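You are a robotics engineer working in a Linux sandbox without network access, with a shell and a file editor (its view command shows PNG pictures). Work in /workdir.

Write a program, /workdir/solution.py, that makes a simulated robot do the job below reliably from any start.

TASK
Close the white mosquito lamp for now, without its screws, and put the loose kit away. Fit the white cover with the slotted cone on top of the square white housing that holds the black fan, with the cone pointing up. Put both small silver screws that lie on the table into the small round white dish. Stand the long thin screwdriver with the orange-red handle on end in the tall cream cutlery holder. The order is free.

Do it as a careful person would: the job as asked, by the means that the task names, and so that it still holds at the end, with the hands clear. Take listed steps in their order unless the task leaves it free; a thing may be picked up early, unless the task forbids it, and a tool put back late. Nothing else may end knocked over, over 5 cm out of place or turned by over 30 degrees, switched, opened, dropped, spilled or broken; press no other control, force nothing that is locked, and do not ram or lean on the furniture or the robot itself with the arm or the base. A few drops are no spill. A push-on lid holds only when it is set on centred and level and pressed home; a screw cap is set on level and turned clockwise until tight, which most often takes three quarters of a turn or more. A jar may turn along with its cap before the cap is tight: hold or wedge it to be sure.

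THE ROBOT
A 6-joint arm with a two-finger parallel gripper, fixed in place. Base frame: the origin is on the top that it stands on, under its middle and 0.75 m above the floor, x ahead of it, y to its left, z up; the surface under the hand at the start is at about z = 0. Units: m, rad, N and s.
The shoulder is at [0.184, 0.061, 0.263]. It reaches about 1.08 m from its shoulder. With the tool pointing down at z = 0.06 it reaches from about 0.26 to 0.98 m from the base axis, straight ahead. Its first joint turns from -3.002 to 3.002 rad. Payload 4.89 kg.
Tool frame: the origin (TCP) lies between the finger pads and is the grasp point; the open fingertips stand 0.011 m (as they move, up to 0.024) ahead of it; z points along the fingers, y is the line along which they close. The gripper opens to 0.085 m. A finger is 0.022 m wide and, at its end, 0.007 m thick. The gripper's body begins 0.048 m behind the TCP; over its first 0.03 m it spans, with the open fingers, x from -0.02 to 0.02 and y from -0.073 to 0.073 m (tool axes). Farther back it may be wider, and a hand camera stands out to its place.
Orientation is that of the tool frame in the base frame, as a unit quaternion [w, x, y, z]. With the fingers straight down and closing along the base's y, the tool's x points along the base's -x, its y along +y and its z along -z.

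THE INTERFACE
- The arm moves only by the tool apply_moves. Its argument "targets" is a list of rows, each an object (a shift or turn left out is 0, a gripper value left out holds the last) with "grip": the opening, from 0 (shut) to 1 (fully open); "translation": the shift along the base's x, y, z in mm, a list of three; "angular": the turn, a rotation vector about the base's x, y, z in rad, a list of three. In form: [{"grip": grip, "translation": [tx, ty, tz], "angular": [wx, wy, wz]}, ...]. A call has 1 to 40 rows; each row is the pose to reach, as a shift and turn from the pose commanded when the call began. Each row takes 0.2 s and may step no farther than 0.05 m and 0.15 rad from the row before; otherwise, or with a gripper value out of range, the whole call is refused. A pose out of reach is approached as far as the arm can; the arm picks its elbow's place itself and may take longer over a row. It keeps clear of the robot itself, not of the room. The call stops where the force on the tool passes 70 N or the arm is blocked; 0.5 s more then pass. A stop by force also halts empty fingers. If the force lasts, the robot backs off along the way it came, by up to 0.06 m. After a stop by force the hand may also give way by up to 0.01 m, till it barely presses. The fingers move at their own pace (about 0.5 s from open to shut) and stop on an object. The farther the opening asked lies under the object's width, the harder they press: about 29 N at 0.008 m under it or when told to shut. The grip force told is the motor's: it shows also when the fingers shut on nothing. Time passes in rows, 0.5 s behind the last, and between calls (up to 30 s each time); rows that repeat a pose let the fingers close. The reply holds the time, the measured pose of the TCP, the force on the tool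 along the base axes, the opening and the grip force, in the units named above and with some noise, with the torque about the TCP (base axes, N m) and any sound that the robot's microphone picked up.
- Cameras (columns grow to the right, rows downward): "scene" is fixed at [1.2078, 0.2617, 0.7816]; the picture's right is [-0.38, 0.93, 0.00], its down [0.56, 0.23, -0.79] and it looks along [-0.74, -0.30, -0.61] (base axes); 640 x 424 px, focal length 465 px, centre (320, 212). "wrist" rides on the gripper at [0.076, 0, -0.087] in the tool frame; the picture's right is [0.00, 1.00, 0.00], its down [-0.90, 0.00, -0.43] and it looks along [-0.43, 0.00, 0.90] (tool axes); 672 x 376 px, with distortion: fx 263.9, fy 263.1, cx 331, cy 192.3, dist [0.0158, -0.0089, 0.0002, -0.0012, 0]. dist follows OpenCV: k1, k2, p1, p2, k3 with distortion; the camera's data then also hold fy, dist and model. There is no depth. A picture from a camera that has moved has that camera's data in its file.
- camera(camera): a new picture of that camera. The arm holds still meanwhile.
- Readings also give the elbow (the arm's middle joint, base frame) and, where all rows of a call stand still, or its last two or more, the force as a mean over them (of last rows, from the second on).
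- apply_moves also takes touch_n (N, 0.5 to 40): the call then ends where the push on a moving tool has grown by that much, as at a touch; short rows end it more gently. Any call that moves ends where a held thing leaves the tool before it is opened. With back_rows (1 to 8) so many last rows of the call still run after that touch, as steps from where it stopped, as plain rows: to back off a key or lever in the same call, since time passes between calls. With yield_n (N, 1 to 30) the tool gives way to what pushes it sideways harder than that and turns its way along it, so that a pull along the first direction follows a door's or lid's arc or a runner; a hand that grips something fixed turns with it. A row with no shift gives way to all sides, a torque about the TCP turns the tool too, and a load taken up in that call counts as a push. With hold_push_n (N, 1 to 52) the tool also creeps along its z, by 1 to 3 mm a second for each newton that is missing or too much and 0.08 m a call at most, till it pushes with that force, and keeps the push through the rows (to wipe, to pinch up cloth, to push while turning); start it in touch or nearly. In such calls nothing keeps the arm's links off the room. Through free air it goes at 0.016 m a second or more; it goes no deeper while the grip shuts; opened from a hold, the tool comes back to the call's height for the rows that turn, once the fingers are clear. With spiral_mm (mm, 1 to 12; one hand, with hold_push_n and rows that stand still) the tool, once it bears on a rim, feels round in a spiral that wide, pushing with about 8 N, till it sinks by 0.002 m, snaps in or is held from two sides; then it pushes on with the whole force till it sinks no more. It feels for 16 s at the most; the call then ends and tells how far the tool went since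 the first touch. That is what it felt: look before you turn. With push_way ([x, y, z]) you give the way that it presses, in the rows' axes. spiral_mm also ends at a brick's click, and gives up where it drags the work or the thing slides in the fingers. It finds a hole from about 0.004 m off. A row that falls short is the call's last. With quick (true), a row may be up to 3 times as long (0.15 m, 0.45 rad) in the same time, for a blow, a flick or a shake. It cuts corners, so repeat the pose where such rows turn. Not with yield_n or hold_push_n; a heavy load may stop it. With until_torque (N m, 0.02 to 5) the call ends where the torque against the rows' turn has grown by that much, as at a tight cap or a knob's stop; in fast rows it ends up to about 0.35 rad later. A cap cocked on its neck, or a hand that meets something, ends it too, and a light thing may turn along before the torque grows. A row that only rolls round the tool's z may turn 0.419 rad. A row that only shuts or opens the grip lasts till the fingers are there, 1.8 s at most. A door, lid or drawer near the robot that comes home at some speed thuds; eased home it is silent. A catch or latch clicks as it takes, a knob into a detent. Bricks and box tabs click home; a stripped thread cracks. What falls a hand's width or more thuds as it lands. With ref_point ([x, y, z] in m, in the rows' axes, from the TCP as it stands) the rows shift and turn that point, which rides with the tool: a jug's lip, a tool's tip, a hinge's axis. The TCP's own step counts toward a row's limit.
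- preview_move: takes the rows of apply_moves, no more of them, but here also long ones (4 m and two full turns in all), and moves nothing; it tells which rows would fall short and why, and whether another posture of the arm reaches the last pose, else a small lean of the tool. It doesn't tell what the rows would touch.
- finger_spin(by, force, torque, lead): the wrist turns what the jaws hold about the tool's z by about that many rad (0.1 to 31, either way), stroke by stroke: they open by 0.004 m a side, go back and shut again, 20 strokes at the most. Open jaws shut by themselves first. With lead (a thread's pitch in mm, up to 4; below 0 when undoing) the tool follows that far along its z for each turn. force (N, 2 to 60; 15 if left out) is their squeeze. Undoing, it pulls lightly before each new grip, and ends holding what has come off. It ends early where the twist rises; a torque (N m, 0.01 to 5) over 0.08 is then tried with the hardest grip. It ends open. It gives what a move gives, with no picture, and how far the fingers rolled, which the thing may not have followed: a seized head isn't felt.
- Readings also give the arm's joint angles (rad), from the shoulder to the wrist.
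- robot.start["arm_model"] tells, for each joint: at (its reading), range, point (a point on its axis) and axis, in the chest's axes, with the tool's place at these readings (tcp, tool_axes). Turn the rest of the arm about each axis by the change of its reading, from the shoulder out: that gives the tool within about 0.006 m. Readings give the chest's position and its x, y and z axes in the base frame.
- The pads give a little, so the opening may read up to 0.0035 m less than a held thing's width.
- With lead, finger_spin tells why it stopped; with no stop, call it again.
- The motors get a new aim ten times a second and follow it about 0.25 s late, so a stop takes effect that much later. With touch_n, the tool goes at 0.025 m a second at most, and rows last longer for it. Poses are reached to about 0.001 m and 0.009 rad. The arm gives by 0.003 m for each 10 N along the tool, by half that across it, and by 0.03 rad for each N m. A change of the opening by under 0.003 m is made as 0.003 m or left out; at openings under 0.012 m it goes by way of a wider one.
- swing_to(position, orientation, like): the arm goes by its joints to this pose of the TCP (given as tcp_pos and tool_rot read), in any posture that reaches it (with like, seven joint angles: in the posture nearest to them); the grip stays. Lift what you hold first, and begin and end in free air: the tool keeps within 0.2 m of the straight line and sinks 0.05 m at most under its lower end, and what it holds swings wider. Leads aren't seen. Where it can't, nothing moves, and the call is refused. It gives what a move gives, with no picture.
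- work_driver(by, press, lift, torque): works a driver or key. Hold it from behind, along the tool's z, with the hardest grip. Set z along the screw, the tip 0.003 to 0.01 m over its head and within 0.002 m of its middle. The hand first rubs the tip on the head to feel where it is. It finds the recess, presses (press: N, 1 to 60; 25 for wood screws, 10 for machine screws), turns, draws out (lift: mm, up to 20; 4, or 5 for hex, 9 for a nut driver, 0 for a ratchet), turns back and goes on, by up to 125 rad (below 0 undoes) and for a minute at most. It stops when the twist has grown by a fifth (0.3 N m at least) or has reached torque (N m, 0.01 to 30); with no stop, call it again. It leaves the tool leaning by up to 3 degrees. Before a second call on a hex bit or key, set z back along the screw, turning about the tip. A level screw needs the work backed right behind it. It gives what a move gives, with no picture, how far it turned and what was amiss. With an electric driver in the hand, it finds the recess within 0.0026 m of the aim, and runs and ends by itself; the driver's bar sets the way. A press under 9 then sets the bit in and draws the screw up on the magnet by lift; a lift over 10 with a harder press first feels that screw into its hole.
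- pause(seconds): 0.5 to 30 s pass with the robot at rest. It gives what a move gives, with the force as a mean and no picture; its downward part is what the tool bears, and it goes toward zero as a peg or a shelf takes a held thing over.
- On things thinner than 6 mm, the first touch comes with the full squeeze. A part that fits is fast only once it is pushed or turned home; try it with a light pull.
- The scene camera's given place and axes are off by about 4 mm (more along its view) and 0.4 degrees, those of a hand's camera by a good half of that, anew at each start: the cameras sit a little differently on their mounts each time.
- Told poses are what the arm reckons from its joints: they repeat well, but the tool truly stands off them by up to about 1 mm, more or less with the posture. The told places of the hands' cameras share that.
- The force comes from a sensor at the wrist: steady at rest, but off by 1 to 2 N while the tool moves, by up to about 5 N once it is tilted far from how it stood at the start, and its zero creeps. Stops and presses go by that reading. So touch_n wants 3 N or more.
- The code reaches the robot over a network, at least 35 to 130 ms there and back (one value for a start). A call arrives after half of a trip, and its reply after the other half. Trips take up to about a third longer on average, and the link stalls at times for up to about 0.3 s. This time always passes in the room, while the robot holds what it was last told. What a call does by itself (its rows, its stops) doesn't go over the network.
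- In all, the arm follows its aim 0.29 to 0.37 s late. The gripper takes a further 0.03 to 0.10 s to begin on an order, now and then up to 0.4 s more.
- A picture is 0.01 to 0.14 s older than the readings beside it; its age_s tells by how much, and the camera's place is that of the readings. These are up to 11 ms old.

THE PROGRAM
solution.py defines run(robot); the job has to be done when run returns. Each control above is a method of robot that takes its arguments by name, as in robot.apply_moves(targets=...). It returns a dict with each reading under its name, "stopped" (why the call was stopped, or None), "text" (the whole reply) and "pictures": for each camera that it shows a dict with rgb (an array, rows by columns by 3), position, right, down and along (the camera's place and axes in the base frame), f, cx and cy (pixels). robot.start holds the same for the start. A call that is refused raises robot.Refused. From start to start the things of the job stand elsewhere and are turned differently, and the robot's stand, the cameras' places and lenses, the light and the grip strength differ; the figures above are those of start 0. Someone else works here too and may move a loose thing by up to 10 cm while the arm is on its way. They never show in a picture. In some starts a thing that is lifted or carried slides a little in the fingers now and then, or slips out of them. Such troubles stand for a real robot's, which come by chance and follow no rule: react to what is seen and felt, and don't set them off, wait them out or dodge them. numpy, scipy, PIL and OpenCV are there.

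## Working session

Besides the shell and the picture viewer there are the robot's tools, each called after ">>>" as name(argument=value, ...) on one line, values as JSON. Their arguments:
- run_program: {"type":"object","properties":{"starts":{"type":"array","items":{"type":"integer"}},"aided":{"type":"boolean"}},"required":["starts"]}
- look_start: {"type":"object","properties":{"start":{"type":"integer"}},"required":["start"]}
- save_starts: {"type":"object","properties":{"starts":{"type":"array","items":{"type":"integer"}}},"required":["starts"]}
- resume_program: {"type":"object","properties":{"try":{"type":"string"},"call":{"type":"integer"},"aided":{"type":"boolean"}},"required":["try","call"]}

Start 0 reads:
time: 0.0
tcp_pos: [0.4124, -0.4118, 0.4731]
tool_rot: [0.0, 0.0, 1.0, 0.0]
force: [0.0, 0.0, 0.0]
ft_torque: [0.0, 0.0, 0.0]
width: 0.0851
grasp_force: 0.1
joint angles: [-1.114, 0.08, 0.0, 1.417, 1.497, 1.571, -1.114]
elbow: [0.0809, -0.0281, 0.687]
chest position: [0.0, -0.0001, 0.2629]
chest axes: [[1.0, 0.0004, 0.0], [-0.0004, 1.0, 0.0], [0.0, 0.0, 1.0]]
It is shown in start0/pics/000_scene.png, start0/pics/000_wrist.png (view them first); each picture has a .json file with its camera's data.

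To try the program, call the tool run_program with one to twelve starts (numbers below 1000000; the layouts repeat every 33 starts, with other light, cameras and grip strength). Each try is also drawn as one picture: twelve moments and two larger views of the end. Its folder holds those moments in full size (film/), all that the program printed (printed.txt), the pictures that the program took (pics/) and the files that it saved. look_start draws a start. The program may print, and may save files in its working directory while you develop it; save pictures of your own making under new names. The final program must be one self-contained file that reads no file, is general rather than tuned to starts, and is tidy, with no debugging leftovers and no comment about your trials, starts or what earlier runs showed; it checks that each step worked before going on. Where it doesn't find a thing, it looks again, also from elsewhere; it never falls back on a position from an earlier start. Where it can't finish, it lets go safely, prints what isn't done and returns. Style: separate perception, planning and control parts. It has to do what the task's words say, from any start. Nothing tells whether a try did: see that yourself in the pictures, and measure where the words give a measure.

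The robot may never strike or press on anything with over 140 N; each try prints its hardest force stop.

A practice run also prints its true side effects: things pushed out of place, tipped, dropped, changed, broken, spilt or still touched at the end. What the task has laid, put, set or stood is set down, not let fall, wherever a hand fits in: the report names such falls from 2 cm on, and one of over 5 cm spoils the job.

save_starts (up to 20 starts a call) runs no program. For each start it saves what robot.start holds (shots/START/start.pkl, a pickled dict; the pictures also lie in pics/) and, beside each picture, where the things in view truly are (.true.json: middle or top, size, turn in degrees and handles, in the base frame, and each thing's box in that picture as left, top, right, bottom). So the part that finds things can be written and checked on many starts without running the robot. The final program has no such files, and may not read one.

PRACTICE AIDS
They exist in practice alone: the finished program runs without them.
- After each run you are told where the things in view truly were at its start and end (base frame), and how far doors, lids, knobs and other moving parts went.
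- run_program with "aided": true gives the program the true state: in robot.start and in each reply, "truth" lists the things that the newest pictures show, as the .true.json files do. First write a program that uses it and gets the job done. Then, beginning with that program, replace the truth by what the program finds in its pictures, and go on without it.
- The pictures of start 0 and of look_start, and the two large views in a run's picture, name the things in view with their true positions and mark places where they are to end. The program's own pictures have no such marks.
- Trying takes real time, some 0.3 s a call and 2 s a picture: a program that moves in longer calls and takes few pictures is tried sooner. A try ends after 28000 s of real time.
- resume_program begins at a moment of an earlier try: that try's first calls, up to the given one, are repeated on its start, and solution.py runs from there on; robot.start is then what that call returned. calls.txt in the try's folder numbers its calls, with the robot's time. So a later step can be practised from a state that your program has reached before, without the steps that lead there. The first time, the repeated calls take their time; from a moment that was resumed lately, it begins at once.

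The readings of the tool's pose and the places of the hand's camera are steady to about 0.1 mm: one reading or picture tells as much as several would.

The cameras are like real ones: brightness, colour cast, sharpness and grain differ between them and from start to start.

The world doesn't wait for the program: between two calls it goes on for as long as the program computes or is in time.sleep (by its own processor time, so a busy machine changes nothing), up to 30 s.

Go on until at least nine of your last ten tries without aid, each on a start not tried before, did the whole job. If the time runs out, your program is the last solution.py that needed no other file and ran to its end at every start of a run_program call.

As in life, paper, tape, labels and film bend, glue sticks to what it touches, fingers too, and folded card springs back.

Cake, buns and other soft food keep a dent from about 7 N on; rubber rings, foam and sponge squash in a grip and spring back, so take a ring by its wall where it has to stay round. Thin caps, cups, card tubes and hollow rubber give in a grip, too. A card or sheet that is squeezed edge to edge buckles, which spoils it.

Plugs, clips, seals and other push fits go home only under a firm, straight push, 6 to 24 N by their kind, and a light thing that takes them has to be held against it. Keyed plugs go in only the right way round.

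```bash
cd /workdir && ls -laR . | head -50 && cat start0/pics/*.json && nproc && python3 -c "import cv2, scipy, numpy, sys; print(cv2.__version__, scipy.__version__, numpy.__version__, sys.version)"
```

```text
.:
total 16
drwxr-xr-x  4 agent agent 4096 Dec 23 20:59 .
drwxr-xr-x 22 root  root  4096 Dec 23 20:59 ..
drwxr-xr-x  2 agent agent 4096 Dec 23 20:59 pics
drwxr-xr-x  3 agent agent 4096 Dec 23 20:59 start0

./pics:
total 8
drwxr-xr-x 2 agent agent 4096 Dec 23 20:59 .
drwxr-xr-x 4 agent agent 4096 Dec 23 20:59 ..

./start0:
total 12
drwxr-xr-x 3 agent agent 4096 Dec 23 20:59 .
drwxr-xr-x 4 agent agent 4096 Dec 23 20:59 ..
drwxr-xr-x 2 agent agent 4096 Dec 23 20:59 pics

./start0/pics:
total 776
drwxr-xr-x 2 agent agent   4096 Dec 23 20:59 .
drwxr-xr-x 3 agent agent   4096 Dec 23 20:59 ..
-rw-r--r-- 1 agent agent    197 Jan  1  1970 000_scene.json
-rw-r--r-- 1 agent agent 418832 Jan  1  1970 000_scene.png
-rw-r--r-- 1 agent agent    275 Jan  1  1970 000_wrist.json
-rw-r--r-- 1 agent agent 353836 Jan  1  1970 000_wrist.png
{"position": [1.2078, 0.2617, 0.7816], "right": [-0.3763, 0.9265, 0.0], "down": [0.5623, 0.2284, -0.7947], "along": [-0.7363, -0.2991, -0.6069], "f": 465.0, "cx": 320.0, "cy": 212.0, "age_s": 0.02}{"position": [0.3368, -0.4116, 0.5601], "right": [-0.0008, 1.0, 0.0009], "down": [0.9029, 0.0004, 0.4297], "along": [0.4297, 0.0012, -0.9029], "f": 263.9, "cx": 331.0, "cy": 192.3, "fy": 263.1, "dist": [0.0158, -0.0089, 0.0002, -0.0012, 0], "model": "radial", "age_s": 0.045}2
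4.12.0 1.16.1 2.3.5 3.13.15 (main, Aug  5 2026, 12:25:43) [GCC 15.3.0]
```

View /workdir/start0/pics/000_scene.png

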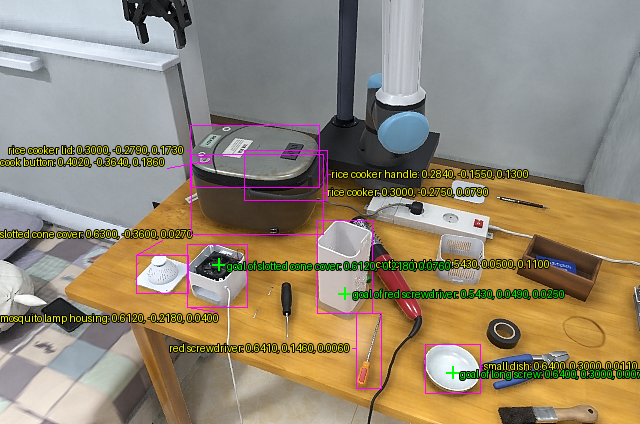

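View /workdir/start0/pics/000_wrist.png

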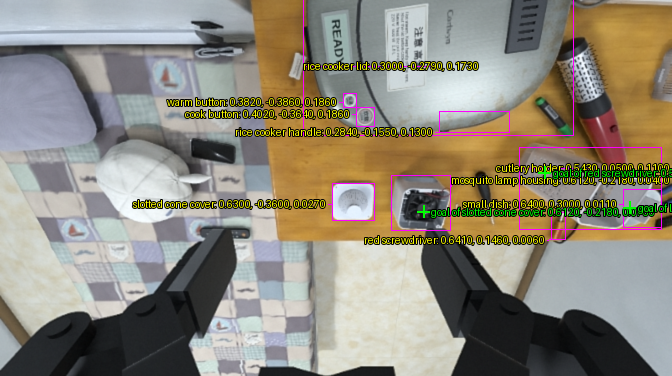

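>>> save_starts(starts=[0,1,2,3,4,5,6,7,8,9,10,11,12,13,14,15,16,17,18,19])

```text
shots/0: start.pkl, pics/000_scene.true.json, pics/000_wrist.true.json
shots/1: start.pkl, pics/000_scene.true.json, pics/000_wrist.true.json
shots/2: start.pkl, pics/000_scene.true.json, pics/000_wrist.true.json
shots/3: start.pkl, pics/000_scene.true.json, pics/000_wrist.true.json
shots/4: start.pkl, pics/000_scene.true.json, pics/000_wrist.true.json
shots/5: start.pkl, pics/000_scene.true.json, pics/000_wrist.true.json
shots/6: start.pkl, pics/000_scene.true.json, pics/000_wrist.true.json
shots/7: start.pkl, pics/000_scene.true.json, pics/000_wrist.true.json
shots/8: start.pkl, pics/000_scene.true.json, pics/000_wrist.true.json
shots/9: start.pkl, pics/000_scene.true.json, pics/000_wrist.true.json
shots/10: start.pkl, pics/000_scene.true.json, pics/000_wrist.true.json
shots/11: start.pkl, pics/000_scene.true.json, pics/000_wrist.true.json
shots/12: start.pkl, pics/000_scene.true.json, pics/000_wrist.true.json
shots/13: start.pkl, pics/000_scene.true.json, pics/000_wrist.true.json
shots/14: start.pkl, pics/000_scene.true.json, pics/000_wrist.true.json
shots/15: start.pkl, pics/000_scene.true.json, pics/000_wrist.true.json
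shots/16: start.pkl, pics/000_scene.true.json, pics/000_wrist.true.json
shots/17: start.pkl, pics/000_scene.true.json, pics/000_wrist.true.json
shots/18: start.pkl, pics/000_scene.true.json, pics/000_wrist.true.json
shots/19: start.pkl, pics/000_scene.true.json, pics/000_wrist.true.json
```

```bash
cd /workdir && ls -R shots/0 && cat shots/0/pics/000_scene.true.json && echo && cat shots/0/pics/000_wrist.true.json && python3 -c "
import pickle
d=pickle.load(open('shots/0/start.pkl','rb'))
for k,v in d.items():
    if k=='pictures':
        for c,p in v.items():
            print(c,{a:(b if a!='rgb' else b.shape) for a,b in p.items()})
    else: print(k,v)
"
```

```text
shots/0:
pics
start.pkl

shots/0/pics:
000_scene.json
000_scene.png
000_scene.true.json
000_wrist.json
000_wrist.png
000_wrist.true.json
{"time_s": 0.0, "things": [{"name": "slotted cone cover", "centre": [0.63, -0.36, 0.027], "size": [0.097, 0.097, 0.055], "yaw": 90.0, "tilt": 0, "foot_top_z": [0.0, 0.055], "box": [136, 255, 188, 293]}, {"name": "mosquito lamp housing", "centre": [0.612, -0.218, 0.04], "size": [0.097, 0.097, 0.08], "yaw": 87.0, "tilt": 0, "foot_top_z": [0.0, 0.08], "box": [187, 244, 247, 307]}, {"name": "small dish", "centre": [0.64, 0.3, 0.011], "size": [0.1, 0.098, 0.023], "yaw": 90.0, "tilt": 0, "foot_top_z": [0.0, 0.023], "box": [425, 344, 480, 393]}, {"name": "red screwdriver", "centre": [0.641, 0.146, 0.006], "size": [0.018, 0.016, 0.185], "yaw": 94.0, "tilt": 92, "foot_top_z": [-0.006, 0.018], "box": [356, 313, 381, 388]}, {"name": "cutlery holder", "centre": [0.543, 0.05, 0.11], "size": [0.089, 0.092, 0.184], "yaw": 81.0, "tilt": 0, "foot_top_z": [0.018, 0.202], "box": [317, 220, 372, 313]}, {"name": "warm button", "centre": [0.382, -0.386, 0.186], "handles": [[0.382, -0.386, 0.188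]], "moves": "slides", "axis": [0.0, 0.0, -1.0], "now": -0.0, "shut_open": [0.0, 0.002]}, {"name": "cook button", "centre": [0.402, -0.364, 0.186], "handles": [[0.402, -0.364, 0.188]], "moves": "slides", "axis": [0.0, 0.0, -1.0], "now": -0.0, "shut_open": [0.0, 0.002], "box": [199, 157, 210, 163]}, {"name": "rice cooker lid", "centre": [0.3, -0.279, 0.173], "handles": [[0.32, -0.441, 0.166]], "moves": "turns", "axis": [-0.99, -0.12, 0.0], "pivot": [0.28, -0.119, 0.162], "now": 0.1, "shut_open": [0.0, 88.0], "box": [190, 125, 319, 187]}, {"name": "rice cooker", "centre": [0.3, -0.275, 0.079], "size": [0.325, 0.254, 0.157], "yaw": 97.0, "tilt": 0, "foot_top_z": [0.0, 0.157], "box": [191, 154, 323, 234]}, {"name": "rice cooker handle", "centre": [0.284, -0.155, 0.13], "handles": [[0.278, -0.099, 0.111]], "moves": "turns", "axis": [0.99, 0.12, 0.0], "pivot": [0.296, -0.25, 0.143], "now": -0.0, "shut_open": [0.0, 98.0], "box": [244, 150, 327, 200]}]}
{"time_s": 0.0, "things": [{"name": "slotted cone cover", "centre": [0.63, -0.36, 0.027], "size": [0.097, 0.097, 0.055], "yaw": 90.0, "tilt": 0, "foot_top_z": [0.0, 0.055], "box": [332, 183, 374, 220]}, {"name": "mosquito lamp housing", "centre": [0.612, -0.218, 0.04], "size": [0.097, 0.097, 0.08], "yaw": 87.0, "tilt": 0, "foot_top_z": [0.0, 0.08], "box": [391, 175, 450, 230]}, {"name": "small dish", "centre": [0.64, 0.3, 0.011], "size": [0.1, 0.098, 0.023], "yaw": 90.0, "tilt": 0, "foot_top_z": [0.0, 0.023], "box": [623, 189, 661, 227]}, {"name": "red screwdriver", "centre": [0.641, 0.146, 0.006], "size": [0.018, 0.016, 0.185], "yaw": 94.0, "tilt": 92, "foot_top_z": [-0.006, 0.018], "box": [551, 212, 565, 239]}, {"name": "cutlery holder", "centre": [0.543, 0.05, 0.11], "size": [0.089, 0.092, 0.184], "yaw": 81.0, "tilt": 0, "foot_top_z":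 [0.018, 0.202], "box": [519, 147, 661, 229]}, {"name": "warm button", "centre": [0.382, -0.386, 0.186], "handles": [[0.382, -0.386, 0.188]], "moves": "slides", "axis": [0.0, 0.0, -1.0], "now": -0.0, "shut_open": [0.0, 0.002], "box": [343, 93, 356, 107]}, {"name": "cook button", "centre": [0.402, -0.364, 0.186], "handles": [[0.402, -0.364, 0.188]], "moves": "slides", "axis": [0.0, 0.0, -1.0], "now": -0.0, "shut_open": [0.0, 0.002], "box": [356, 107, 374, 126]}, {"name": "rice cooker lid", "centre": [0.3, -0.279, 0.173], "handles": [[0.32, -0.441, 0.166]], "moves": "turns", "axis": [-0.99, -0.12, 0.0], "pivot": [0.28, -0.119, 0.162], "now": 0.1, "shut_open": [0.0, 88.0], "box": [303, -5, 573, 135]}, {"name": "rice cooker", "centre": [0.3, -0.275, 0.079], "size": [0.325, 0.254, 0.157], "yaw": 97.0, "tilt": 0, "foot_top_z": [0.0, 0.157]}, {"name": "rice cooker handle", "centre": [0.284, -0.155, 0.13], "handles": [[0.278, -0.099, 0.111]], "moves": "turns", "axis": [0.99, 0.12, 0.0], "pivot": [0.296, -0.25, 0.143], "now": -0.0, "shut_open": [0.0, 98.0], "box": [439, 111, 509, 132]}]}stopped None
text time: 0.0
tcp_pos: [0.4124, -0.4118, 0.4731]
tool_rot: [0.0, 0.0, 1.0, 0.0]
force: [0.0, 0.0, 0.0]
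ft_torque: [0.0, 0.0, 0.0]
width: 0.0851
grasp_force: 0.1
joint angles: [-1.114, 0.08, 0.0, 1.417, 1.497, 1.571, -1.114]
elbow: [0.0809, -0.0281, 0.687]
chest position: [0.0, -0.0001, 0.2629]
chest axes: [[1.0, 0.0004, 0.0], [-0.0004, 1.0, 0.0], [0.0, 0.0, 1.0]]
time 0.0
tcp_pos [0.4124, -0.4118, 0.4731]
tool_rot [0.0, 0.0, 1.0, 0.0]
force [0.0, 0.0, 0.0]
ft_torque [0.0, 0.0, 0.0]
width 0.0851
grasp_force 0.1
joint angles [-1.114, 0.08, 0.0, 1.417, 1.497, 1.571, -1.114]
elbow [0.0809, -0.0281, 0.687]
chest position [0.0, -0.0001, 0.2629]
chest axes [[1.0, 0.0004, 0.0], [-0.0004, 1.0, 0.0], [0.0, 0.0, 1.0]]
scene {'position': array([1.2078, 0.2617, 0.7816]), 'right': array([-0.3763,  0.9265,  0.    ]), 'down': array([ 0.5623,  0.2284, -0.7947]), 'along': array([-0.7363, -0.2991, -0.6069]), 'f': 465.0, 'cx': 320.0, 'cy': 212.0, 'age_s': 0.02, 'rgb': (424, 640, 3)}
wrist {'position': array([ 0.3368, -0.4116,  0.5601]), 'right': array([-8.e-04,  1.e+00,  9.e-04]), 'down': array([9.029e-01, 4.000e-04, 4.297e-01]), 'along': array([ 0.4297,  0.0012, -0.9029]), 'f': 263.9, 'cx': 331.0, 'cy': 192.3, 'fy': 263.1, 'dist': array([ 0.0158, -0.0089,  0.0002, -0.0012,  0.    ]), 'model': 'radial', 'age_s': 0.045, 'rgb': (376, 672, 3)}
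arm_model {'at': [-1.113, 0.08063, 0.0, 1.41721, 1.49837, 1.5708, -1.11317], 'range': [[-2.96706, 2.96706], [-1.65806, 1.95477], [0.0, 0.0], [0.03491, 2.86234], [-1.15192, 4.76475], [-2.96706, 2.96706], [-3.05433, 3.05433]], 'point': [[0.06, 0.0, 0.0], [0.1838, 0.061, 0.0], [0.1838, 0.061, 0.0], [0.0814, -0.0276, 0.4237], [0.2542, -0.3783, 0.4522], [0.3681, -0.3222, 0.4522], [0.4123, -0.412, 0.3522]], 'axis': [[0.0, 0.0, 1.0], [0.897, 0.4419, 0.0], [0.0, 0.0, 0.0], [0.897, 0.4419, 0.0], [-0.897, -0.4419, 0.0], [-0.4419, 0.897, -0.0004], [0.0002, -0.0003, -1.0]], 'slides': [False, False, False, False, False, False, False], 'tcp': [0.4124, -0.412, 0.2102], 'tool_axes': [[-1.0, -0.0002, -0.0002], [-0.0002, 1.0, -0.0003], [0.0002, -0.0003, -1.0]]}
```

>>> save_starts(starts=[20,21,22,23,24,25,26,27,28,29,30,31,32,33,34,35,36,37,38,39])

```text
shots/20: start.pkl, pics/000_scene.true.json, pics/000_wrist.true.json
shots/21: start.pkl, pics/000_scene.true.json, pics/000_wrist.true.json
shots/22: start.pkl, pics/000_scene.true.json, pics/000_wrist.true.json
shots/23: start.pkl, pics/000_scene.true.json, pics/000_wrist.true.json
shots/24: start.pkl, pics/000_scene.true.json, pics/000_wrist.true.json
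shots/25: start.pkl, pics/000_scene.true.json, pics/000_wrist.true.json
shots/26: start.pkl, pics/000_scene.true.json, pics/000_wrist.true.json
shots/27: start.pkl, pics/000_scene.true.json, pics/000_wrist.true.json
shots/28: start.pkl, pics/000_scene.true.json, pics/000_wrist.true.json
shots/29: start.pkl, pics/000_scene.true.json, pics/000_wrist.true.json
shots/30: start.pkl, pics/000_scene.true.json, pics/000_wrist.true.json
shots/31: start.pkl, pics/000_scene.true.json, pics/000_wrist.true.json
shots/32: start.pkl, pics/000_scene.true.json, pics/000_wrist.true.json
shots/33: start.pkl, pics/000_scene.true.json, pics/000_wrist.true.json
shots/34: start.pkl, pics/000_scene.true.json, pics/000_wrist.true.json
shots/35: start.pkl, pics/000_scene.true.json, pics/000_wrist.true.json
shots/36: start.pkl, pics/000_scene.true.json, pics/000_wrist.true.json
shots/37: start.pkl, pics/000_scene.true.json, pics/000_wrist.true.json
shots/38: start.pkl, pics/000_scene.true.json, pics/000_wrist.true.json
shots/39: start.pkl, pics/000_scene.true.json, pics/000_wrist.true.json
```

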